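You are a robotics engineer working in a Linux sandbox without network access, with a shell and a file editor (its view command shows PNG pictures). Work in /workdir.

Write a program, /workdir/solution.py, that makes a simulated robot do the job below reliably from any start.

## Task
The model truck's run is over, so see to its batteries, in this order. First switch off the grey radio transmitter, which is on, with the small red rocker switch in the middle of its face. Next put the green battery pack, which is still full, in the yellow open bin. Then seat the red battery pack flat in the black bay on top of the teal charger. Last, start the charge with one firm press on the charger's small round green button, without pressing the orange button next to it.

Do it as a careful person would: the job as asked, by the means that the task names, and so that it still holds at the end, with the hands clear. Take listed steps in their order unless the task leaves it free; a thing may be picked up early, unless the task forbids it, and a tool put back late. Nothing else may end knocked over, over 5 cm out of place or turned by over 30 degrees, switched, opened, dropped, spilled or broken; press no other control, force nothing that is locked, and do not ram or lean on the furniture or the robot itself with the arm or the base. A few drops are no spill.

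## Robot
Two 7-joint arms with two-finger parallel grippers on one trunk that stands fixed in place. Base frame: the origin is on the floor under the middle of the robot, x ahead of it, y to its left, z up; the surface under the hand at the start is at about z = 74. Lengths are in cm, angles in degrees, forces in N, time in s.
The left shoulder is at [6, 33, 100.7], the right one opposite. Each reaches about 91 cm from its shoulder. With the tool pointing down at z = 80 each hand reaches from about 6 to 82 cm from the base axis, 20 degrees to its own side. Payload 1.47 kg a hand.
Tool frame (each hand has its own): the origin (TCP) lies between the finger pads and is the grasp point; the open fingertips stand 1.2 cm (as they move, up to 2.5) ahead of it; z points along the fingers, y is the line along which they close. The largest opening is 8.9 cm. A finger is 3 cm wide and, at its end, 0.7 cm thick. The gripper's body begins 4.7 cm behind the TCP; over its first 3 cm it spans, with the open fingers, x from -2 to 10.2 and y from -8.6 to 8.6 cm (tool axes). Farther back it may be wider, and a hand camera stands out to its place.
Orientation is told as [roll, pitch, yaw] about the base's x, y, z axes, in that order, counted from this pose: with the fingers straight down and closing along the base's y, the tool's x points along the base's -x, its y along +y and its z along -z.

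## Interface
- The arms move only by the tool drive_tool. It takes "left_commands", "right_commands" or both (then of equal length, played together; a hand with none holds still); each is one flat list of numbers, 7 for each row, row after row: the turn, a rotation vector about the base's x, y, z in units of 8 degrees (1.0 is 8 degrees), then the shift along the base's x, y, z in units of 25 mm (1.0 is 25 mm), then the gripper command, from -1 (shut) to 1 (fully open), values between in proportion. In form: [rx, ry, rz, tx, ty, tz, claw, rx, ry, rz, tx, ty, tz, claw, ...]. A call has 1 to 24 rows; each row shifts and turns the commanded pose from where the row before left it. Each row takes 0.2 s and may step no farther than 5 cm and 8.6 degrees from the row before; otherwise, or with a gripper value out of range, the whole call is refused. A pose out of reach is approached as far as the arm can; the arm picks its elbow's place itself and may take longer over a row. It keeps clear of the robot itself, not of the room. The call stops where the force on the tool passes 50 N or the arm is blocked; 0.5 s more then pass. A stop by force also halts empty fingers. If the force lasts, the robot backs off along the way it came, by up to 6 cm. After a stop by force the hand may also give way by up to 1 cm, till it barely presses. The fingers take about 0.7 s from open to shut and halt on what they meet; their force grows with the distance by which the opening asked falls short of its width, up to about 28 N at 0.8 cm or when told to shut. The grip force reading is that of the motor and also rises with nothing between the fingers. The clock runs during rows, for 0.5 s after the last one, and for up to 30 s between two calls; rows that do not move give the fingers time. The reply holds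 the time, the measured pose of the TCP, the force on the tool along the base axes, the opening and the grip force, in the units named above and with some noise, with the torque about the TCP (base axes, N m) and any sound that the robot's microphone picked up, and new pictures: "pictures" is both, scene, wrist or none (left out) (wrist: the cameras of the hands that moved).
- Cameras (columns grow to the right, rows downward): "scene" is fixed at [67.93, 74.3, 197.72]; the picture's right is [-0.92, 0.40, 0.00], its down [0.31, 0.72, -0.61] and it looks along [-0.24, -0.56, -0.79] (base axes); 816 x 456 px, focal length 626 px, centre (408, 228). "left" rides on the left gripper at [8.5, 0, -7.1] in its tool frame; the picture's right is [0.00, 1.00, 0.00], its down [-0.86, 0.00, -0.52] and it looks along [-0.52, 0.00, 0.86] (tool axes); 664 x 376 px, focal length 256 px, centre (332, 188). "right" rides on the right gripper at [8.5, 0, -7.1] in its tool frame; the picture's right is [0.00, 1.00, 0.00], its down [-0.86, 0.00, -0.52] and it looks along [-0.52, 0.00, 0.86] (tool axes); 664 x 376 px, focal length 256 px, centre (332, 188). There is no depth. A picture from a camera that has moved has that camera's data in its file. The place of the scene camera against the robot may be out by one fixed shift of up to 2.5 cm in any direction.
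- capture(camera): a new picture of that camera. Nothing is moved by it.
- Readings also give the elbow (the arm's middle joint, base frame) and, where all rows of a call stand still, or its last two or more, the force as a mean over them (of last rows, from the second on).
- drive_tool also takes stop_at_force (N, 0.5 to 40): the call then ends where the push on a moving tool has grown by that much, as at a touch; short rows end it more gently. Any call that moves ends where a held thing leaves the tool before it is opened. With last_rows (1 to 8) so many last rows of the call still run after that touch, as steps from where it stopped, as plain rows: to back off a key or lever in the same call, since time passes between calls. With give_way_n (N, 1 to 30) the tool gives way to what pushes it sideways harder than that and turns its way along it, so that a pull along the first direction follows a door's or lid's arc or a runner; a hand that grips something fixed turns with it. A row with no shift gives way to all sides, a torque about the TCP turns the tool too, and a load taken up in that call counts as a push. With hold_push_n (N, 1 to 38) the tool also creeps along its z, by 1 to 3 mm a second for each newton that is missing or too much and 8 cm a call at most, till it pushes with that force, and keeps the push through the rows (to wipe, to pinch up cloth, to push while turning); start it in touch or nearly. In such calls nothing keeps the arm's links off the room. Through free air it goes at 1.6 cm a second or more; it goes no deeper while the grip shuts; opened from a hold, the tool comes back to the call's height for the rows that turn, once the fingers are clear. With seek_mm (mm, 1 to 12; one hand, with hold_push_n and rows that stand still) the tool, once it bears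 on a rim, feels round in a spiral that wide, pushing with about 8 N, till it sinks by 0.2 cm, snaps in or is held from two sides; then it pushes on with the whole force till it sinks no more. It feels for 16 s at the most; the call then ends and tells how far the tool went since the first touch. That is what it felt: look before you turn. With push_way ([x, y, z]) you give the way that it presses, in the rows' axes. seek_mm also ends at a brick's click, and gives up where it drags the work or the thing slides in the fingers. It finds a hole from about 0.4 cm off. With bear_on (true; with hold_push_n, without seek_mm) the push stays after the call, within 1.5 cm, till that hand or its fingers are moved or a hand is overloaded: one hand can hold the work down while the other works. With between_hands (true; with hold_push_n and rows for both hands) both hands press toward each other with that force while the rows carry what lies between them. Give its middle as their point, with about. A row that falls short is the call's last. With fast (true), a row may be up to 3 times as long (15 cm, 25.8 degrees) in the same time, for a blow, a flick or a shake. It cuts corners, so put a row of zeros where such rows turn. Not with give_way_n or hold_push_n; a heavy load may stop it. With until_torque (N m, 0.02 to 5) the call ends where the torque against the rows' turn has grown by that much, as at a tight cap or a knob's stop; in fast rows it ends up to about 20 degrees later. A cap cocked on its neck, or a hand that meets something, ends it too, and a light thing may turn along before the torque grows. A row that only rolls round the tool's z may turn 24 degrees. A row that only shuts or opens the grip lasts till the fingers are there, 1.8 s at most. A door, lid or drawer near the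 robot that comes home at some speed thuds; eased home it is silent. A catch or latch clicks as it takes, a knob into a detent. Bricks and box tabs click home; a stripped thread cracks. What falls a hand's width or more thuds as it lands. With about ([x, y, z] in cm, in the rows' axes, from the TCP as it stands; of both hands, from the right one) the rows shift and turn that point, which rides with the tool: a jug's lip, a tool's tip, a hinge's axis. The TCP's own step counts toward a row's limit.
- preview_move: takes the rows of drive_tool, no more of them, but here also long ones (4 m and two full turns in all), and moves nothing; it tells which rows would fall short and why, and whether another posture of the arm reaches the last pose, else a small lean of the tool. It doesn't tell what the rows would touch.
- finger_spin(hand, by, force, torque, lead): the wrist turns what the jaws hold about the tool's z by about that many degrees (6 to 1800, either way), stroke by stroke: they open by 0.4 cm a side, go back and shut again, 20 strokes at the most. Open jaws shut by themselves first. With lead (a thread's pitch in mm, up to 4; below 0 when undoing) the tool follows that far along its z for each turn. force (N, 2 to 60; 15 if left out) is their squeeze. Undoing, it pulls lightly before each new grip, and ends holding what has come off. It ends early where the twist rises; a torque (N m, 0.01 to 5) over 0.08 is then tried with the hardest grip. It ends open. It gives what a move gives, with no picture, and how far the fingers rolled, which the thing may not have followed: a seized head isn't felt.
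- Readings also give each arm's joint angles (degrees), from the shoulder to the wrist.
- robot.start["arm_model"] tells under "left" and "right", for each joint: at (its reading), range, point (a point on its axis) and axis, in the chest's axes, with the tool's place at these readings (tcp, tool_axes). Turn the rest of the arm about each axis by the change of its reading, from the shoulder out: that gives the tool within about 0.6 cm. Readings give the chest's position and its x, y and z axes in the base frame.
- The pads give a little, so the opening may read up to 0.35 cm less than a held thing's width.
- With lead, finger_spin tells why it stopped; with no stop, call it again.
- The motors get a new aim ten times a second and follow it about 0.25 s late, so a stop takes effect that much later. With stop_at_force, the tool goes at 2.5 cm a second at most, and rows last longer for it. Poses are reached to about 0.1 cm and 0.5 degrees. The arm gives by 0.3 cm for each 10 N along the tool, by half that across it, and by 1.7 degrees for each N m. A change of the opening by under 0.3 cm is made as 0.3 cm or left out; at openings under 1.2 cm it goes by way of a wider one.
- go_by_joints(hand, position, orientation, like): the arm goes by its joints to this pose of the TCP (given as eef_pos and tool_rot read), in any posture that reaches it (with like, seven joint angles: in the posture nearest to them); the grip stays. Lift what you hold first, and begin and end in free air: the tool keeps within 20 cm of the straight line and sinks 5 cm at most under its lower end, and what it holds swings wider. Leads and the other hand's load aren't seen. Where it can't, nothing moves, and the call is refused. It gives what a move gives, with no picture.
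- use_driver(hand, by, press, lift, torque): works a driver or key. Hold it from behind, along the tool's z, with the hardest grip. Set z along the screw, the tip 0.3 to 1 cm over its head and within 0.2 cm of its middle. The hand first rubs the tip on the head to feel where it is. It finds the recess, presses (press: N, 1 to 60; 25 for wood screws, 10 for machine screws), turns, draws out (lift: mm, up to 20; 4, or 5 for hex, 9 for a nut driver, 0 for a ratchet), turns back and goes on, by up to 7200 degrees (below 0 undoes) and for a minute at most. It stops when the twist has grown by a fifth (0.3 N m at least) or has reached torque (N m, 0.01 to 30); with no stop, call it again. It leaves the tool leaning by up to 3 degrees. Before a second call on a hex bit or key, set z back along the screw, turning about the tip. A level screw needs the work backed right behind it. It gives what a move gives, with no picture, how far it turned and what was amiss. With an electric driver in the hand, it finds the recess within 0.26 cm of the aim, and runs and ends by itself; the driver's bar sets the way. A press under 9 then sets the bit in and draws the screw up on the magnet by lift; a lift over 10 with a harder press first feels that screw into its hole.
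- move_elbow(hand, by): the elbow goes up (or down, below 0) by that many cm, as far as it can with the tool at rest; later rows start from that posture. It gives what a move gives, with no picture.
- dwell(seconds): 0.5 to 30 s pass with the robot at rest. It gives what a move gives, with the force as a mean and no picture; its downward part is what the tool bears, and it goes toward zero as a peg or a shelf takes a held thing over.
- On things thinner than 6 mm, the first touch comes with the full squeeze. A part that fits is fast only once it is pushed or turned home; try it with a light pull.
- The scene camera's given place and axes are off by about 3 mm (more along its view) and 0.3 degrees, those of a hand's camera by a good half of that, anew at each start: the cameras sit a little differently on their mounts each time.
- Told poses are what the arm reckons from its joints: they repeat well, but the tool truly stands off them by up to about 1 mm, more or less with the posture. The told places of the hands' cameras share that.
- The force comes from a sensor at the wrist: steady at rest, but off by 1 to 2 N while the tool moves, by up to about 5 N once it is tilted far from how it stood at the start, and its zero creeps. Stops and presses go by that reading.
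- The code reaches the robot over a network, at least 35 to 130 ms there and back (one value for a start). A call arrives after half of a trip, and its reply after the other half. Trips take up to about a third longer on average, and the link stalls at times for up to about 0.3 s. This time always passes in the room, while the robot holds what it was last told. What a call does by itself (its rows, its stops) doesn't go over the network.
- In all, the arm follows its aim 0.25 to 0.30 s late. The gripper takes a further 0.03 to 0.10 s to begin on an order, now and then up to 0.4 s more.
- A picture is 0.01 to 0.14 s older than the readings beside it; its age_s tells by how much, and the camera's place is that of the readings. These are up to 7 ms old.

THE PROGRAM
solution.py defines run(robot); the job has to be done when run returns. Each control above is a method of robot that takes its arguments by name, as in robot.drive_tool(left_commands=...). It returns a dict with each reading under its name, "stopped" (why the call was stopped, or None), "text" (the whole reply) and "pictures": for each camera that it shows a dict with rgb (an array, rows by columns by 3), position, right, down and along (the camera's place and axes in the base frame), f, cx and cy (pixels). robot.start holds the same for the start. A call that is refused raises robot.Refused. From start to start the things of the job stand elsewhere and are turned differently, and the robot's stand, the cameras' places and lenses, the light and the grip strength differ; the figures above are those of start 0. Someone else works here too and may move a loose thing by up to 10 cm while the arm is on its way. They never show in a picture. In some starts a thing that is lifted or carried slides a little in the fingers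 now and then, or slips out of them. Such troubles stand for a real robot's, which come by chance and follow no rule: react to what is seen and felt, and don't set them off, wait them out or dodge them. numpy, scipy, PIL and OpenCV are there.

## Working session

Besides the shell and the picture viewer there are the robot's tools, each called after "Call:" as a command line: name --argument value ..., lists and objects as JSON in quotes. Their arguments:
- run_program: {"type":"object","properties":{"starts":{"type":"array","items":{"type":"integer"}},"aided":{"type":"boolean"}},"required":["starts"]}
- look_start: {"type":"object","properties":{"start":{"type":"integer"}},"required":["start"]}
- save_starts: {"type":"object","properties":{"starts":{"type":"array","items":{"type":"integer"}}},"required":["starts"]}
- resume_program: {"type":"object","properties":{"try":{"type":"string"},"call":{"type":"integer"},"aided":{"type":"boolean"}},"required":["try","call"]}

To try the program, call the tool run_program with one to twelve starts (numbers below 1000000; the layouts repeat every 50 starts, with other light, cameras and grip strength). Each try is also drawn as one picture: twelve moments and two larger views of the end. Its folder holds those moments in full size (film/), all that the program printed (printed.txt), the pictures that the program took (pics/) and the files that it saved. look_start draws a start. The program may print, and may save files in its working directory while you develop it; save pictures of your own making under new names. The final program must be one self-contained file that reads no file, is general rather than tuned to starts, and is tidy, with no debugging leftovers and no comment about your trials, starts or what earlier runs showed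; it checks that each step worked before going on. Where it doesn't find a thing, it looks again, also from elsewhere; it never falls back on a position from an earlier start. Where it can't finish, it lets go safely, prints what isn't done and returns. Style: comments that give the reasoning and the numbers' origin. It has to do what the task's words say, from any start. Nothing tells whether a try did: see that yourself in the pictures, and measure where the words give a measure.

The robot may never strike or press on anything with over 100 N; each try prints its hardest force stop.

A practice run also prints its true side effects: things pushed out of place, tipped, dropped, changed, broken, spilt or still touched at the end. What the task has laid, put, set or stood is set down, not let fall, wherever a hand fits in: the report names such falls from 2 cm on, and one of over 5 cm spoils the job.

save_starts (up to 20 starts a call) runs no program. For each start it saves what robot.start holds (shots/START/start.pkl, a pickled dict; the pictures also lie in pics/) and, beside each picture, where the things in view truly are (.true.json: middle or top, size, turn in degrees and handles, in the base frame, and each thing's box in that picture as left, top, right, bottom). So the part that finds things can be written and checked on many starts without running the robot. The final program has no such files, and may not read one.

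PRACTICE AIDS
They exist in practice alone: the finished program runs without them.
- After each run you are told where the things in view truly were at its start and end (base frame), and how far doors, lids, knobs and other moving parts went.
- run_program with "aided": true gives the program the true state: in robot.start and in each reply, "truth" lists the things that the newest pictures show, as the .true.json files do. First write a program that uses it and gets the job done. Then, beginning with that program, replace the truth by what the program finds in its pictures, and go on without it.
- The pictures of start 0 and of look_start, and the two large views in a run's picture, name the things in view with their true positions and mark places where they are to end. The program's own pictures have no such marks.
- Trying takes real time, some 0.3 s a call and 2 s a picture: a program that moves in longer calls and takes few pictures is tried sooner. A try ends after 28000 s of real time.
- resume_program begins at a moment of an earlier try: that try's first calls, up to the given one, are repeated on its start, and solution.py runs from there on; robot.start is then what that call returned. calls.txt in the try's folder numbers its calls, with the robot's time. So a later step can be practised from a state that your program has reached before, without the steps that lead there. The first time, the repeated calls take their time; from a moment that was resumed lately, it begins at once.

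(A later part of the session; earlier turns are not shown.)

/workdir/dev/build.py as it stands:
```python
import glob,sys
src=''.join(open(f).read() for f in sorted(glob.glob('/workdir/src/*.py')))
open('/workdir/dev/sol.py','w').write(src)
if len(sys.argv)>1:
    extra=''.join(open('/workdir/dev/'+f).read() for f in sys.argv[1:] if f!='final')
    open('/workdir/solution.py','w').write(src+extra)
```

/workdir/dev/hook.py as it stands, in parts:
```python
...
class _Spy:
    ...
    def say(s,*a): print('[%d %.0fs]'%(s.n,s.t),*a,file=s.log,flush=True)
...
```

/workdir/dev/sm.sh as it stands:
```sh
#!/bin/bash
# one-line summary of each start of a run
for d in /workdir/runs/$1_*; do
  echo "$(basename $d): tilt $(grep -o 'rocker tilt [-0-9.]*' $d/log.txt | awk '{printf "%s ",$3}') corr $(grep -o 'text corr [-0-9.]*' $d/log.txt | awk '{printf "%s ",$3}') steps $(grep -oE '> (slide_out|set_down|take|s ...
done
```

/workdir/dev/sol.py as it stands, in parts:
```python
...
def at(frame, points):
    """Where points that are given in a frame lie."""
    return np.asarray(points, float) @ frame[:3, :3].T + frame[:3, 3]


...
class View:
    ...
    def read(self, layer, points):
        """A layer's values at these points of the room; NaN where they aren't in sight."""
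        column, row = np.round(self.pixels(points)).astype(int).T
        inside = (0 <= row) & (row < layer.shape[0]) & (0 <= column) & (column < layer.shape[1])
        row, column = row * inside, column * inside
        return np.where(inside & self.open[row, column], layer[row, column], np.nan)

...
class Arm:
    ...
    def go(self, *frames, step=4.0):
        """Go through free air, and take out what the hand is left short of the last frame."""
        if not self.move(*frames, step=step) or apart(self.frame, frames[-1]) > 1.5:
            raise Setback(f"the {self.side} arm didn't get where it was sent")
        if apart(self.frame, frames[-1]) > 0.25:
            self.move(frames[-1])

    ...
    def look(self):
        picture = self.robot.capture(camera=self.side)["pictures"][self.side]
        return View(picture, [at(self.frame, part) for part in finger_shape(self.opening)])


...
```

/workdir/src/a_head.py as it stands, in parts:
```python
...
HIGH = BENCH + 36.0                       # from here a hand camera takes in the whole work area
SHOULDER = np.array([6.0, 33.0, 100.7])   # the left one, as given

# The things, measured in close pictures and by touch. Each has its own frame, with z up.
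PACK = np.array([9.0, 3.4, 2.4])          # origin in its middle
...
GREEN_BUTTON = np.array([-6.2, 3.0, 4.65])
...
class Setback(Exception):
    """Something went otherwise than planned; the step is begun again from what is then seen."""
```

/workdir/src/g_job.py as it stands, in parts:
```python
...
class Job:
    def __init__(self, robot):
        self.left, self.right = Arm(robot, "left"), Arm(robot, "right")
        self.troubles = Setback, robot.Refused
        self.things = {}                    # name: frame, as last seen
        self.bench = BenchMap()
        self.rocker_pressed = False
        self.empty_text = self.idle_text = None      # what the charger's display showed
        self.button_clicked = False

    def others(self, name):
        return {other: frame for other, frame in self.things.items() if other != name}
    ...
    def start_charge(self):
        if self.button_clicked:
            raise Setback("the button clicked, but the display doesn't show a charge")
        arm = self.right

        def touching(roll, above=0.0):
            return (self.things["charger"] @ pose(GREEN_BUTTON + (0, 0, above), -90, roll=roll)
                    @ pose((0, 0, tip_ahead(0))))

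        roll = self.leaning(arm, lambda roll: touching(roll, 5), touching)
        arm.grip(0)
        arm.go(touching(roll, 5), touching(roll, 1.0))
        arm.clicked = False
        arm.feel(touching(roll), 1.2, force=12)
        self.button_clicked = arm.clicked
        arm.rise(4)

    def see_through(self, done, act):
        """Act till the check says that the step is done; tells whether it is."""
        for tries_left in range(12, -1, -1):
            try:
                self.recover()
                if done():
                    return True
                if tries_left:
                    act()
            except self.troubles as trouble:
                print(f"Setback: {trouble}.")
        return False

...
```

View /workdir/dev/q1.png

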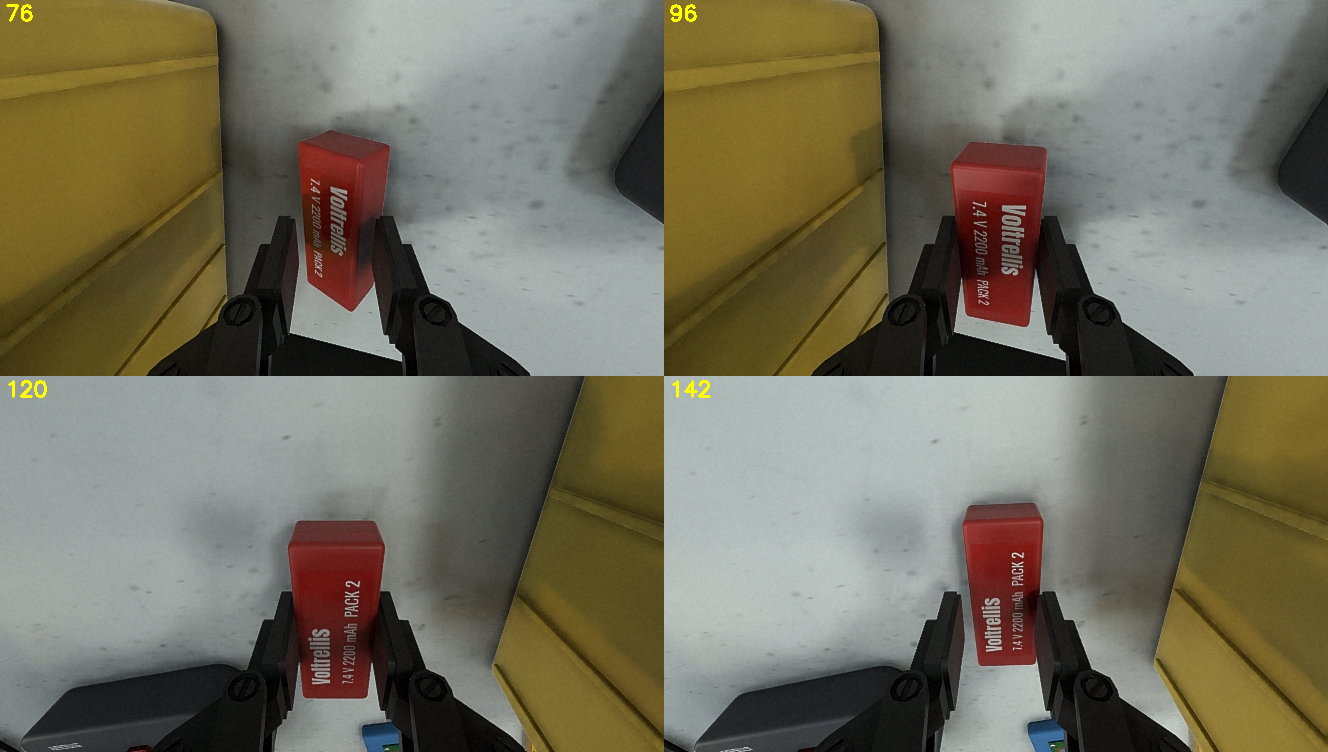

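```bash
cd /workdir; python - <<'EOF'
def sub(p,*pairs):
    p='/workdir/src/'+p; s=open(p).read()
    for a,b in pairs:
        assert s.count(a)==1,(p,a,s.count(a))
        s=s.replace(a,b)
    open(p,'w').write(s)
sub('g_job.py',
 ('''        arm.go(touching(roll, 5), touching(roll, 1.0))
        arm.clicked = False
''','''        # From 3.5 over the button the fingers don't hide it yet; it has to be there still.
        arm.go(touching(roll, 5), touching(roll, 3.5))
        expected = at(self.things["charger"], GREEN_BUTTON)
        if not any(np.linalg.norm(seen - expected) < 0.8 for seen in buttons(arm.look(), "green")):
            raise Setback("the green button isn't under the fingers")
        arm.go(touching(roll, 1.0))
        arm.clicked = False
'''),
 ('for tries_left in range(12, -1, -1):','for tries_left in range(ROUNDS, -1, -1):'))
sub('a_head.py',
 ('''# The things, measured''','''# The things, measured'''),
 ('''SHOULDER = np.array([6.0, 33.0, 100.7])   # the left one, as given
''','''SHOULDER = np.array([6.0, 33.0, 100.7])   # the left one, as given
ROUNDS = 20                               # tries a step gets; one slip can cost four of them
'''))
EOF
cat >> dev/hook.py <<'EOF'
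_sc=Job.start_charge
_bt=buttons
def _sc2(s):
    global buttons
    def b(v,c):
        r=_bt(v,c); e=at(s.things['charger'],GREEN_BUTTON); _S.say('  button off',[round(float(np.linalg.norm(x-e)),2) for x in r]); return r
    buttons=b
    try: return _sc(s)
    finally: buttons=_bt
Job.start_charge=_sc2
EOF
sed -i 's/ steps \$(grep/ btn $(grep -o "button off.*" $d\/log.txt | cut -c12- | tr -d "\\n") steps $(grep/; s/cut -c1-300/sed "s\/SETBACK in \/\/g; s\/ out of the fingers\/\/g" | cut -c1-300/' dev/sm.sh; python dev/build.py hook.py
```

```text
(no output)
```

Call:
run_program --starts '[28]'

```text
start 28: the program ran to its end; ended at 133 s after 109 calls; force stops 0; side effects: none; picture: runs/033_start28/film.png
truly, at the start (base frame, cm): transmitter power switch middle [43.4, -19.2, 78.0], turned to 12.0 degrees (shut -12.0, open 12.0); battery pack middle [28.1, -16.9, 75.2], turned -121.0 degrees; parts bin middle [32.7, 33.5, 80.2], turned -4.0 degrees; battery pack middle [30.5, 3.2, 75.2], turned -55.0 degrees; charger bay top [73.4, -18.0, 78.5], turned -90.0 degrees; charge button middle [67.2, -15.0, 78.5], slid to -0.0 (shut 0.0, open 0.3); throttle lever middle [44.8, -15.6, 79.6], slid to -0.0 (shut -2.2, open 2.2); steering wheel middle [44.8, -24.0, 78.9], turned to -0.0 degrees (shut -35.0, open 35.0); transmitter battery middle [46.9, -19.1, 78.6], turned -90.0 degrees; radio transmitter middle [46.2, -20.0, 78.8], turned -90.0 degrees; soldering iron middle [60.2, -31.5, 78.8], turned -90.0 degrees
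truly, at the end (base frame, cm): transmitter power switch middle [43.3, -19.2, 78.0], turned to -12.0 degrees (shut -12.0, open 12.0); battery pack middle [33.0, 35.1, 75.6], turned -65.0 degrees; parts bin middle [32.7, 33.5, 80.2], turned -4.0 degrees; battery pack middle [73.5, -18.0, 79.7], turned -91.0 degrees; charger bay top [73.4, -18.0, 78.5], turned -90.0 degrees; charge button middle [67.2, -15.0, 78.5], slid to -0.0 (shut 0.0, open 0.3); left tow shackle middle [32.2, -56.0, 82.7], turned to 0.0 degrees (shut 0.0, open 100.0); right tow shackle middle [37.8, -56.0, 82.7], turned to 0.0 degrees (shut 0.0, open 100.0); temperature dial middle [41.2, -50.2, 81.6], turned to 0.0 degrees (shut 0.0, open 240.0); tie rod middle [33.8, -62.3, 80.6], slid to 0.0 (shut -0.8, open 0.8); soldering station switch middle [39.4, -45.4, 76.2], turned to -12.0 degrees (shut -12.0, open 12.0); soldering station middle [51.7, -50.0, 79.4], turned -90.0 degrees; sandpaper sheet middle [33.3, -49.6, 74.1], its own corners [[35.6, -44.4, 74.0], [27.7, -48.6, 74.0], [31.0, -54.8, 74.0], [38.9, -50.6, 74.0]], 100% lying open; left front truck wheel middle [25.4, -65.6, 79.3], turned to 0.0 degrees (shut 0.0, open 360.0); right front truck wheel middle [44.6, -65.6, 79.3], turned to 0.0 degrees (shut 0.0, open 360.0); iron cord middle [48.4, -37.5, 74.8]
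truly, parts that move: transmitter power switch turns from -12 (shut) to 12 (open) degrees: 12 at the start, -12 to 12 on the way, -12 at the end; charge button slides from 0 (shut) to 3 (open) mm: -0 at the start, -0 to 2.5 on the way, -0 at the end; throttle lever slides from -22 (shut) to 22 (open) mm: -0 at the start, -0 to -0 on the way, 0 at the end; steering wheel turns from -35 (shut) to 35 (open) degrees: -0 at the start, -0 to -0 on the way, -0 at the end; vice crank turns from 0 (shut) to 6750 (open) degrees: 0 at the start, 0 to 0 on the way, 0 at the end; temperature dial turns from 0 (shut) to 240 (open) degrees: 0 at the start, 0 to 0 on the way, 0 at the end; soldering station switch turns from -12 (shut) to 12 (open) degrees: -12 at the start, -12 to -12 on the way, -12 at the end; storage charge button slides from 0 (shut) to 3 (open) mm: -0 at the start, -0 to -0 on the way, -0 at the end
All done.
calls 109 clock 132.9
```

```bash
cd /workdir; dev/sm.sh 033
```

```text
033_start28: tilt 0.137 -0.148  corr 1.00 0.17 0.99 0.21  btn [0.44] steps sur swi tak tak tak sta  
```

```bash
cd /workdir; python - <<'EOF'
def sub(p,*pairs):
    p='/workdir/src/'+p; s=open(p).read()
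    for a,b in pairs:
        assert s.count(a)==1,(p,a,s.count(a))
        s=s.replace(a,b)
    open(p,'w').write(s)
sub('g_job.py',
 ('''        # From 3.5 over the button the fingers don't hide it yet; it has to be there still.
        arm.go(touching(roll, 5), touching(roll, 3.5))
        expected = at(self.things["charger"], GREEN_BUTTON)
        if not any(np.linalg.norm(seen - expected) < 0.8 for seen in buttons(arm.look(), "green")):
            raise Setback("the green button isn't under the fingers")
''','''        # From 3.5 over the button the fingers don't hide it yet. If it doesn't show there, the
        # charger is looked for anew; found in the same place again, it was glare that hid it.
        arm.go(touching(roll, 5), touching(roll, 3.5))
        button = at(self.things["charger"], GREEN_BUTTON)
        places = buttons(arm.look(), "green") + self.unseen_buttons
        if not any(np.linalg.norm(place - button) < 1.2 for place in places):
            self.unseen_buttons.append(button)
            raise Setback("the green button doesn't show under the fingers")
'''),
 ('''        self.button_clicked = False

''','''        self.unseen_buttons = []            # where the green button should have shown, but didn't
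        self.button_clicked = False

'''))
EOF
python dev/build.py hook.py; awk 'length>100{print FILENAME": "FNR": "$0}' src/*.py
```

```text
(no output)
```

Call:
run_program --starts '[29,30,31,32,33,34]'

```text
start 29: the program ran to its end; ended at 133 s after 100 calls; force stops 0; side effects: none; picture: runs/034_start29/film.png
truly, at the start (base frame, cm): transmitter power switch middle [43.4, -24.2, 78.0], turned to 12.0 degrees (shut -12.0, open 12.0); battery pack middle [32.6, -25.9, 75.2], turned 53.0 degrees; parts bin middle [31.3, 26.4, 80.2], turned 32.0 degrees; battery pack middle [31.4, -5.5, 75.2], turned 57.0 degrees; charger bay top [73.4, -23.0, 78.5], turned -90.0 degrees; charge button middle [67.2, -20.0, 78.5], slid to -0.0 (shut 0.0, open 0.3); temperature dial middle [41.2, -55.2, 81.6], turned to 0.0 degrees (shut 0.0, open 240.0); soldering station middle [51.7, -55.0, 79.4], turned -90.0 degrees; soldering iron middle [60.2, -36.5, 78.8], turned -90.0 degrees; right tow shackle middle [37.8, -61.0, 82.7], turned to 0.0 degrees (shut 0.0, open 100.0); steering wheel middle [44.8, -29.0, 78.9], turned to -0.0 degrees (shut -35.0, open 35.0); soldering station switch middle [39.4, -50.4, 76.2], turned to -12.0 degrees (shut -12.0, open 12.0); iron cord middle [48.4, -42.5, 74.8]; spare hood middle [56.1, 10.0, 74.4], turned -77.0 degrees; lamp board jig middle [53.5, -6.0, 74.9], turned -90.0 degrees; throttle lever middle [44.8, -20.6, 79.6], slid to -0.0 (shut -2.2, open 2.2)
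truly, at the end (base frame, cm): transmitter power switch middle [43.4, -24.2, 78.0], turned to -12.0 degrees (shut -12.0, open 12.0); battery pack middle [30.3, 27.8, 75.6], turned 94.0 degrees; parts bin middle [31.3, 26.4, 80.2], turned 32.0 degrees; battery pack middle [73.5, -23.0, 79.7], turned 90.0 degrees; charger bay top [73.4, -23.0, 78.5], turned -90.0 degrees; charge button middle [67.2, -20.0, 78.5], slid to -0.0 (shut 0.0, open 0.3); left tow shackle middle [32.2, -61.0, 82.7], turned to 0.0 degrees (shut 0.0, open 100.0); temperature dial middle [41.2, -55.2, 81.6], turned to 0.0 degrees (shut 0.0, open 240.0); right tow shackle middle [37.8, -61.0, 82.7], turned to 0.0 degrees (shut 0.0, open 100.0); soldering station switch middle [39.4, -50.4, 76.2], turned to -12.0 degrees (shut -12.0, open 12.0); soldering station middle [51.7, -55.0, 79.4], turned -90.0 degrees; tie rod middle [33.8, -67.3, 80.6], slid to 0.0 (shut -0.8, open 0.8); sandpaper sheet middle [33.3, -54.6, 74.1], its own corners [[35.6, -49.4, 74.0], [27.7, -53.6, 74.0], [31.0, -59.8, 74.0], [38.9, -55.6, 74.0]], 100% lying open; steering wheel middle [44.8, -29.0, 78.9], turned to -0.0 degrees (shut -35.0, open 35.0); iron cord middle [48.4, -42.5, 74.8]; left front truck wheel middle [25.4, -70.6, 79.3], turned to 0.0 degrees (shut 0.0, open 360.0)
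truly, parts that move: transmitter power switch turns from -12 (shut) to 12 (open) degrees: 12 at the start, -12 to 12 on the way, -12 at the end; charge button slides from 0 (shut) to 3 (open) mm: -0 at the start, -0 to 2.7 on the way, -0 at the end; temperature dial turns from 0 (shut) to 240 (open) degrees: 0 at the start, 0 to 0 on the way, 0 at the end; right tow shackle turns from 0 (shut) to 100 (open) degrees: 0 at the start, 0 to 0 on the way, 0 at the end; steering wheel turns from -35 (shut) to 35 (open) degrees: -0 at the start, -0 to -0 on the way, -0 at the end; soldering station switch turns from -12 (shut) to 12 (open) degrees: -12 at the start, -12 to -12 on the way, -12 at the end; throttle lever slides from -22 (shut) to 22 (open) mm: -0 at the start, -0 to -0 on the way, -0 at the end; vice crank turns from 0 (shut) to 6750 (open) degrees: 0 at the start, 0 to 0 on the way, 0 at the end
All done.
calls 100 clock 132.5

start 30: the program ran to its end; ended at 411 s after 333 calls; force stops 0; side effects: none; picture: runs/034_start30/film.png
truly, at the start (base frame, cm): transmitter power switch middle [48.4, -24.2, 78.0], turned to 12.0 degrees (shut -12.0, open 12.0); battery pack middle [39.8, -23.4, 75.2], turned 63.0 degrees; parts bin middle [38.4, 24.5, 80.2], turned 175.0 degrees; battery pack middle [46.0, 4.5, 75.2], turned 34.0 degrees; charger bay top [78.4, -23.0, 78.5], turned -90.0 degrees; charge button middle [72.2, -20.0, 78.5], slid to -0.0 (shut 0.0, open 0.3); throttle lever middle [49.8, -20.6, 79.6], slid to -0.0 (shut -2.2, open 2.2); spare hood middle [61.1, 10.0, 74.4], turned -77.0 degrees; steering wheel middle [49.8, -29.0, 78.9], turned to -0.0 degrees (shut -35.0, open 35.0); lamp board jig middle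 [58.5, -6.0, 74.9], turned -90.0 degrees; transmitter battery middle [51.9, -24.1, 78.6], turned -90.0 degrees; radio transmitter middle [51.2, -25.0, 78.8], turned -90.0 degrees; spare tailgate middle [59.3, 26.4, 74.5], turned -101.0 degrees; print support scrap middle [65.8, -3.3, 74.7], turned -60.0 degrees
truly, at the end (base frame, cm): transmitter power switch middle [48.3, -24.2, 78.0], turned to -12.0 degrees (shut -12.0, open 12.0); battery pack middle [38.6, 26.7, 75.6], turned 113.0 degrees; parts bin middle [38.4, 24.5, 80.2], turned 175.0 degrees; battery pack middle [78.4, -23.1, 79.7], turned 90.0 degrees; charger bay top [78.4, -23.0, 78.5], turned -90.0 degrees; charge button middle [72.2, -20.0, 78.5], slid to -0.0 (shut 0.0, open 0.3); left tow shackle middle [37.2, -61.0, 82.7], turned to 0.0 degrees (shut 0.0, open 100.0); right tow shackle middle [42.8, -61.0, 82.7], turned to 0.0 degrees (shut 0.0, open 100.0); temperature dial middle [46.2, -55.2, 81.6], turned to 0.0 degrees (shut 0.0, open 240.0); soldering station switch middle [44.4, -50.4, 76.2], turned to -12.0 degrees (shut -12.0, open 12.0); tie rod middle [38.8, -67.3, 80.6], slid to 0.0 (shut -0.8, open 0.8); sandpaper sheet middle [38.3, -54.6, 74.1], its own corners [[40.6, -49.4, 74.0], [32.7, -53.6, 74.0], [36.0, -59.8, 74.0], [43.9, -55.6, 74.0]], 100% lying open; soldering station middle [56.7, -55.0, 79.4], turned -90.0 degrees; left front truck wheel middle [30.4, -70.6, 79.3], turned to 0.0 degrees (shut 0.0, open 360.0); steering wheel middle [49.8, -29.0, 78.9], turned to -0.0 degrees (shut -35.0, open 35.0); iron cord middle [53.4, -42.5, 74.8]
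truly, parts that move: transmitter power switch turns from -12 (shut) to 12 (open) degrees: 12 at the start, -12 to 12 on the way, -12 at the end; charge button slides from 0 (shut) to 3 (open) mm: -0 at the start, -0 to 2.7 on the way, -0 at the end; throttle lever slides from -22 (shut) to 22 (open) mm: -0 at the start, -0 to -0 on the way, 0 at the end; steering wheel turns from -35 (shut) to 35 (open) degrees: -0 at the start, -0 to -0 on the way, -0 at the end; vice crank turns from 0 (shut) to 6750 (open) degrees: 0 at the start, 0 to 0 on the way, 0 at the end; storage charge button slides from 0 (shut) to 3 (open) mm: -0 at the start, -0 to -0 on the way, -0 at the end; temperature dial turns from 0 (shut) to 240 (open) degrees: 0 at the start, 0 to 0 on the way, 0 at the end; soldering station switch turns from -12 (shut) to 12 (open) degrees: -12 at the start, -12 to -12 on the way, -12 at the end
Setback: the green pack slipped out of the fingers.
Setback: the red pack slipped out of the fingers.
Setback: the red pack slipped out of the fingers.
Setback: the red pack slipped out of the fingers.
Setback: the red pack slipped out of the fingers.
All done.
calls 333 clock 411.2

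start 31: the program ran to its end; ended at 169 s after 128 calls; force stops 0; side effects: none; picture: runs/034_start31/film.png
truly, at the start (base frame, cm): transmitter power switch middle [48.4, -19.2, 78.0], turned to 12.0 degrees (shut -12.0, open 12.0); battery pack middle [40.3, -17.1, 75.2], turned 74.0 degrees; parts bin middle [33.8, 8.8, 80.2], turned -2.0 degrees; battery pack middle [46.7, 11.6, 75.2], turned 90.0 degrees; charger bay top [78.4, -18.0, 78.5], turned -90.0 degrees; charge button middle [72.2, -15.0, 78.5], slid to -0.0 (shut 0.0, open 0.3); throttle lever middle [49.8, -15.6, 79.6], slid to -0.0 (shut -2.2, open 2.2); steering wheel middle [49.8, -24.0, 78.9], turned to -0.0 degrees (shut -35.0, open 35.0); spare hood middle [61.1, 15.0, 74.4], turned -77.0 degrees; transmitter battery middle [51.9, -19.1, 78.6], turned -90.0 degrees; lamp board jig middle [58.5, -1.0, 74.9], turned -90.0 degrees; radio transmitter middle [51.2, -20.0, 78.8], turned -90.0 degrees; spare tailgate middle [59.3, 31.4, 74.5], turned -101.0 degrees
truly, at the end (base frame, cm): transmitter power switch middle [48.4, -19.2, 78.0], turned to -12.0 degrees (shut -12.0, open 12.0); battery pack middle [33.9, 10.6, 75.6], turned 116.0 degrees; parts bin middle [33.8, 8.8, 80.2], turned -2.0 degrees; battery pack middle [78.4, -18.0, 79.7], turned 90.0 degrees; left tow shackle middle [37.2, -56.0, 82.7], turned to 0.0 degrees (shut 0.0, open 100.0); right tow shackle middle [42.8, -56.0, 82.7], turned to 0.0 degrees (shut 0.0, open 100.0); temperature dial middle [46.2, -50.2, 81.6], turned to 0.0 degrees (shut 0.0, open 240.0); tie rod middle [38.8, -62.3, 80.6], slid to 0.0 (shut -0.8, open 0.8); soldering station switch middle [44.4, -45.4,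 76.2], turned to -12.0 degrees (shut -12.0, open 12.0); left front truck wheel middle [30.4, -65.6, 79.3], turned to 0.0 degrees (shut 0.0, open 360.0); sandpaper sheet middle [38.3, -49.6, 74.1], its own corners [[40.6, -44.4, 74.0], [32.7, -48.6, 74.0], [36.0, -54.8, 74.0], [43.9, -50.6, 74.0]], 100% lying open; soldering station middle [56.7, -50.0, 79.4], turned -90.0 degrees; right front truck wheel middle [49.6, -65.6, 79.3], turned to 0.0 degrees (shut 0.0, open 360.0); steering wheel middle [49.8, -24.0, 78.9], turned to -0.0 degrees (shut -35.0, open 35.0); iron cord middle [53.4, -37.5, 74.8]; model truck middle [40.0, -80.9, 83.4], turned -90.0 degrees
truly, parts that move: transmitter power switch turns from -12 (shut) to 12 (open) degrees: 12 at the start, -12 to 12 on the way, -12 at the end; charge button slides from 0 (shut) to 3 (open) mm: -0 at the start, -0 to 2.6 on the way, -0 at the end; throttle lever slides from -22 (shut) to 22 (open) mm: -0 at the start, -0 to -0 on the way, 0 at the end; steering wheel turns from -35 (shut) to 35 (open) degrees: -0 at the start, -0 to -0 on the way, -0 at the end; temperature dial turns from 0 (shut) to 240 (open) degrees: 0 at the start, 0 to 0 on the way, 0 at the end; soldering station switch turns from -12 (shut) to 12 (open) degrees: -12 at the start, -12 to -12 on the way, -12 at the end; left tow shackle turns from 0 (shut) to 100 (open) degrees: 0 at the start, 0 to 0 on the way, 0 at the end; right tow shackle turns from 0 (shut) to 100 (open) degrees: 0 at the start, 0 to 0 on the way, 0 at the end
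All done.
calls 128 clock 169.2

start 32: the program ran to its end; ended at 119 s after 92 calls; force stops 0; side effects: none; picture: runs/034_start32/film.png
truly, at the start (base frame, cm): transmitter power switch middle [43.4, -19.2, 78.0], turned to 12.0 degrees (shut -12.0, open 12.0); battery pack middle [27.9, -20.1, 75.2], turned -154.0 degrees; parts bin middle [32.5, 15.2, 80.2], turned 112.0 degrees; battery pack middle [37.0, -3.5, 75.2], turned -34.0 degrees; charger bay top [73.4, -18.0, 78.5], turned -90.0 degrees; charge button middle [67.2, -15.0, 78.5], slid to -0.0 (shut 0.0, open 0.3); steering wheel middle [44.8, -24.0, 78.9], turned to -0.0 degrees (shut -35.0, open 35.0); throttle lever middle [44.8, -15.6, 79.6], slid to -0.0 (shut -2.2, open 2.2); transmitter battery middle [46.9, -19.1, 78.6], turned -90.0 degrees; temperature dial middle [41.2, -50.2, 81.6], turned to 0.0 degrees (shut 0.0, open 240.0); radio transmitter middle [46.2, -20.0, 78.8], turned -90.0 degrees; soldering station middle [51.7, -50.0, 79.4], turned -90.0 degrees; soldering station switch middle [39.4, -45.4, 76.2], turned to -12.0 degrees (shut -12.0, open 12.0); soldering iron middle [60.2, -31.5, 78.8], turned -90.0 degrees; iron cord middle [48.4, -37.5, 74.8]; right tow shackle middle [37.8, -56.0, 82.7], turned to 0.0 degrees (shut 0.0, open 100.0)
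truly, at the end (base frame, cm): transmitter power switch middle [43.3, -19.2, 78.0], turned to -12.0 degrees (shut -12.0, open 12.0); battery pack middle [34.9, 15.6, 75.6], turned -130.0 degrees; parts bin middle [32.5, 15.2, 80.2], turned 112.0 degrees; battery pack middle [73.5, -18.1, 79.7], turned -90.0 degrees; charger bay top [73.4, -18.0, 78.5], turned -90.0 degrees; charge button middle [67.2, -15.0, 78.5], slid to -0.0 (shut 0.0, open 0.3); left tow shackle middle [32.2, -56.0, 82.7], turned to 0.0 degrees (shut 0.0, open 100.0); right tow shackle middle [37.8, -56.0, 82.7], turned to 0.0 degrees (shut 0.0, open 100.0); temperature dial middle [41.2, -50.2, 81.6], turned to 0.0 degrees (shut 0.0, open 240.0); tie rod middle [33.8, -62.3, 80.6], slid to 0.0 (shut -0.8, open 0.8); soldering station switch middle [39.4, -45.4, 76.2], turned to -12.0 degrees (shut -12.0, open 12.0); soldering station middle [51.7, -50.0, 79.4], turned -90.0 degrees; sandpaper sheet middle [33.3, -49.6, 74.1], its own corners [[35.6, -44.4, 74.0], [27.7, -48.6, 74.0], [31.0, -54.8, 74.0], [38.9, -50.6, 74.0]], 100% lying open; left front truck wheel middle [25.4, -65.6, 79.3], turned to 0.0 degrees (shut 0.0, open 360.0); right front truck wheel middle [44.6, -65.6, 79.3], turned to 0.0 degrees (shut 0.0, open 360.0); iron cord middle [48.4, -37.5, 74.8]
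truly, parts that move: transmitter power switch turns from -12 (shut) to 12 (open) degrees: 12 at the start, -12 to 12 on the way, -12 at the end; charge button slides from 0 (shut) to 3 (open) mm: -0 at the start, -0 to 2.4 on the way, -0 at the end; steering wheel turns from -35 (shut) to 35 (open) degrees: -0 at the start, -0 to -0 on the way, -0 at the end; throttle lever slides from -22 (shut) to 22 (open) mm: -0 at the start, -0 to -0 on the way, 0 at the end; temperature dial turns from 0 (shut) to 240 (open) degrees: 0 at the start, 0 to 0 on the way, 0 at the end; soldering station switch turns from -12 (shut) to 12 (open) degrees: -12 at the start, -12 to -12 on the way, -12 at the end; right tow shackle turns from 0 (shut) to 100 (open) degrees: 0 at the start, 0 to 0 on the way, 0 at the end; storage charge button slides from 0 (shut) to 3 (open) mm: -0 at the start, -0 to -0 on the way, -0 at the end
Setback: the green pack slipped out of the fingers.
All done.
calls 92 clock 118.6

start 33: the program ran to its end; ended at 179 s after 126 calls; force stops 0; side effects: none; picture: runs/034_start33/film.png
truly, at the start (base frame, cm): transmitter power switch middle [43.4, -19.2, 78.0], turned to 12.0 degrees (shut -12.0, open 12.0); battery pack middle [27.6, -0.9, 75.2], turned 171.0 degrees; parts bin middle [32.5, 18.9, 80.2], turned 115.0 degrees; battery pack middle [29.5, -13.8, 75.2], turned -145.0 degrees; charger bay top [73.4, -18.0, 78.5], turned -90.0 degrees; charge button middle [67.2, -15.0, 78.5], slid to -0.0 (shut 0.0, open 0.3); throttle lever middle [44.8, -15.6, 79.6], slid to -0.0 (shut -2.2, open 2.2); steering wheel middle [44.8, -24.0, 78.9], turned to -0.0 degrees (shut -35.0, open 35.0); transmitter battery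 middle [46.9, -19.1, 78.6], turned -90.0 degrees; radio transmitter middle [46.2, -20.0, 78.8], turned -90.0 degrees; temperature dial middle [41.2, -50.2, 81.6], turned to 0.0 degrees (shut 0.0, open 240.0)
truly, at the end (base frame, cm): transmitter power switch middle [43.3, -19.2, 78.0], turned to -12.0 degrees (shut -12.0, open 12.0); battery pack middle [30.7, 17.9, 75.6], turned -4.0 degrees; parts bin middle [32.5, 18.9, 80.2], turned 115.0 degrees; battery pack middle [73.5, -18.1, 79.7], turned -90.0 degrees; charger bay top [73.4, -18.0, 78.5], turned -90.0 degrees; charge button middle [67.2, -15.0, 78.5], slid to -0.0 (shut 0.0, open 0.3); left tow shackle middle [32.2, -56.0, 82.7], turned to 0.0 degrees (shut 0.0, open 100.0); right tow shackle middle [37.8, -56.0, 82.7], turned to 0.0 degrees (shut 0.0, open 100.0); temperature dial middle [41.2, -50.2, 81.6], turned to 0.0 degrees (shut 0.0, open 240.0); tie rod middle [33.8, -62.3, 80.6], slid to 0.0 (shut -0.8, open 0.8); soldering station switch middle [39.4, -45.4, 76.2], turned to -12.0 degrees (shut -12.0, open 12.0); soldering station middle [51.7, -50.0, 79.4], turned -90.0 degrees; sandpaper sheet middle [33.3, -49.6, 74.1], its own corners [[35.6, -44.4, 74.0], [27.7, -48.6, 74.0], [31.0, -54.8, 74.0], [38.9, -50.6, 74.0]], 100% lying open; left front truck wheel middle [25.4, -65.6, 79.3], turned to 0.0 degrees (shut 0.0, open 360.0); right front truck wheel middle [44.6, -65.6, 79.3], turned to 0.0 degrees (shut 0.0, open 360.0); iron cord middle [48.4, -37.5, 74.8]
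truly, parts that move: transmitter power switch turns from -12 (shut) to 12 (open) degrees: 12 at the start, -12 to 12 on the way, -12 at the end; charge button slides from 0 (shut) to 3 (open) mm: -0 at the start, -0 to 2.6 on the way, -0 at the end; throttle lever slides from -22 (shut) to 22 (open) mm: -0 at the start, -0 to -0 on the way, 0 at the end; steering wheel turns from -35 (shut) to 35 (open) degrees: -0 at the start, -0 to -0 on the way, 0 at the end; temperature dial turns from 0 (shut) to 240 (open) degrees: 0 at the start, 0 to 0 on the way, 0 at the end; vice crank turns from 0 (shut) to 6750 (open) degrees: 0 at the start, 0 to 0 on the way, 0 at the end; soldering station switch turns from -12 (shut) to 12 (open) degrees: -12 at the start, -12 to -12 on the way, -12 at the end; storage charge button slides from 0 (shut) to 3 (open) mm: -0 at the start, -0 to -0 on the way, -0 at the end
Setback: the green pack doesn't show clearly in the hand.
All done.
calls 126 clock 178.8

start 34: the program ran to its end; ended at 119 s after 98 calls; force stops 0; side effects: none; picture: runs/034_start34/film.png
truly, at the start (base frame, cm): transmitter power switch middle [43.4, -19.2, 78.0], turned to 12.0 degrees (shut -12.0, open 12.0); battery pack middle [34.9, -4.3, 75.2], turned -178.0 degrees; parts bin middle [33.1, 19.2, 80.2], turned -174.0 degrees; battery pack middle [35.5, -18.8, 75.2], turned 105.0 degrees; charger bay top [73.4, -18.0, 78.5], turned -90.0 degrees; charge button middle [67.2, -15.0, 78.5], slid to -0.0 (shut 0.0, open 0.3); steering wheel middle [44.8, -24.0, 78.9], turned to -0.0 degrees (shut -35.0, open 35.0); throttle lever middle [44.8, -15.6, 79.6], slid to -0.0 (shut -2.2, open 2.2); transmitter battery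 middle [46.9, -19.1, 78.6], turned -90.0 degrees; temperature dial middle [41.2, -50.2, 81.6], turned to 0.0 degrees (shut 0.0, open 240.0); radio transmitter middle [46.2, -20.0, 78.8], turned -90.0 degrees; soldering station middle [51.7, -50.0, 79.4], turned -90.0 degrees; soldering station switch middle [39.4, -45.4, 76.2], turned to -12.0 degrees (shut -12.0, open 12.0); right tow shackle middle [37.8, -56.0, 82.7], turned to 0.0 degrees (shut 0.0, open 100.0); left tow shackle middle [32.2, -56.0, 82.7], turned to 0.0 degrees (shut 0.0, open 100.0); soldering iron middle [60.2, -31.5, 78.8], turned -90.0 degrees
truly, at the end (base frame, cm): transmitter power switch middle [43.3, -19.2, 78.0], turned to -12.0 degrees (shut -12.0, open 12.0); battery pack middle [32.8, 21.2, 75.6], turned -111.0 degrees; parts bin middle [33.1, 19.2, 80.2], turned -174.0 degrees; battery pack middle [73.5, -18.0, 79.7], turned 90.0 degrees; charger bay top [73.4, -18.0, 78.5], turned -90.0 degrees; charge button middle [67.2, -15.0, 78.5], slid to -0.0 (shut 0.0, open 0.3); left tow shackle middle [32.2, -56.0, 82.7], turned to 0.0 degrees (shut 0.0, open 100.0); right tow shackle middle [37.8, -56.0, 82.7], turned to 0.0 degrees (shut 0.0, open 100.0); temperature dial middle [41.2, -50.2, 81.6], turned to 0.0 degrees (shut 0.0, open 240.0); tie rod middle [33.8, -62.3, 80.6], slid to 0.0 (shut -0.8, open 0.8); soldering station switch middle [39.4, -45.4, 76.2], turned to -12.0 degrees (shut -12.0, open 12.0); soldering station middle [51.7, -50.0, 79.4], turned -90.0 degrees; sandpaper sheet middle [33.3, -49.6, 74.1], its own corners [[35.6, -44.4, 74.0], [27.7, -48.6, 74.0], [31.0, -54.8, 74.0], [38.9, -50.6, 74.0]], 100% lying open; left front truck wheel middle [25.4,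 -65.6, 79.3], turned to 0.0 degrees (shut 0.0, open 360.0); right front truck wheel middle [44.6, -65.6, 79.3], turned to 0.0 degrees (shut 0.0, open 360.0); iron cord middle [48.4, -37.5, 74.8]
truly, parts that move: transmitter power switch turns from -12 (shut) to 12 (open) degrees: 12 at the start, -12 to 12 on the way, -12 at the end; charge button slides from 0 (shut) to 3 (open) mm: -0 at the start, -0 to 2.6 on the way, -0 at the end; steering wheel turns from -35 (shut) to 35 (open) degrees: -0 at the start, -0 to -0 on the way, 0 at the end; throttle lever slides from -22 (shut) to 22 (open) mm: -0 at the start, -0 to -0 on the way, 0 at the end; temperature dial turns from 0 (shut) to 240 (open) degrees: 0 at the start, 0 to 0 on the way, 0 at the end; soldering station switch turns from -12 (shut) to 12 (open) degrees: -12 at the start, -12 to -12 on the way, -12 at the end; right tow shackle turns from 0 (shut) to 100 (open) degrees: 0 at the start, 0 to 0 on the way, 0 at the end; left tow shackle turns from 0 (shut) to 100 (open) degrees: 0 at the start, 0 to 0 on the way, 0 at the end
All done.
calls 98 clock 119.3
```

```bash
cd /workdir; dev/sm.sh 034
```

```text
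034_start29: tilt 0.160 -0.131  corr 1.00 0.14 0.99 0.08  btn [0.44] steps sur swi tak tak sta  
034_start30: tilt 0.167 -0.115  corr 1.00 0.98 0.98 0.98 0.98 0.98 0.97 0.97 0.98 0.13 0.97 0.27  btn [0.25] steps sur swi tak tak tak tak set tak set tak set tak set tak set tak set tak set tak sta  carry the green pack slipped;carry the red pack slipped;carry the red pack slipped;carry the red pack slipped;carry the red pack slipped;
034_start31: tilt 0.138 -0.135  corr 1.00 0.21 0.98 0.22  btn [0.23] steps sur swi tak sli tak tak sta  
034_start32: tilt 0.154 -0.150  corr 1.00 0.17 0.98 0.17  btn [0.18] steps sur swi tak tak sta  carry the green pack slipped;
034_start33: tilt 0.143 -0.144  corr 1.00 0.10 0.99 0.23  btn [0.04] steps sur swi tak set tak tak sta  stow_green the green pack doesn't show clearly in the hand;
034_start34: tilt 0.146 -0.116  corr 1.00 0.21 0.99 0.23  btn [0.1] steps sur swi tak tak sta  
```

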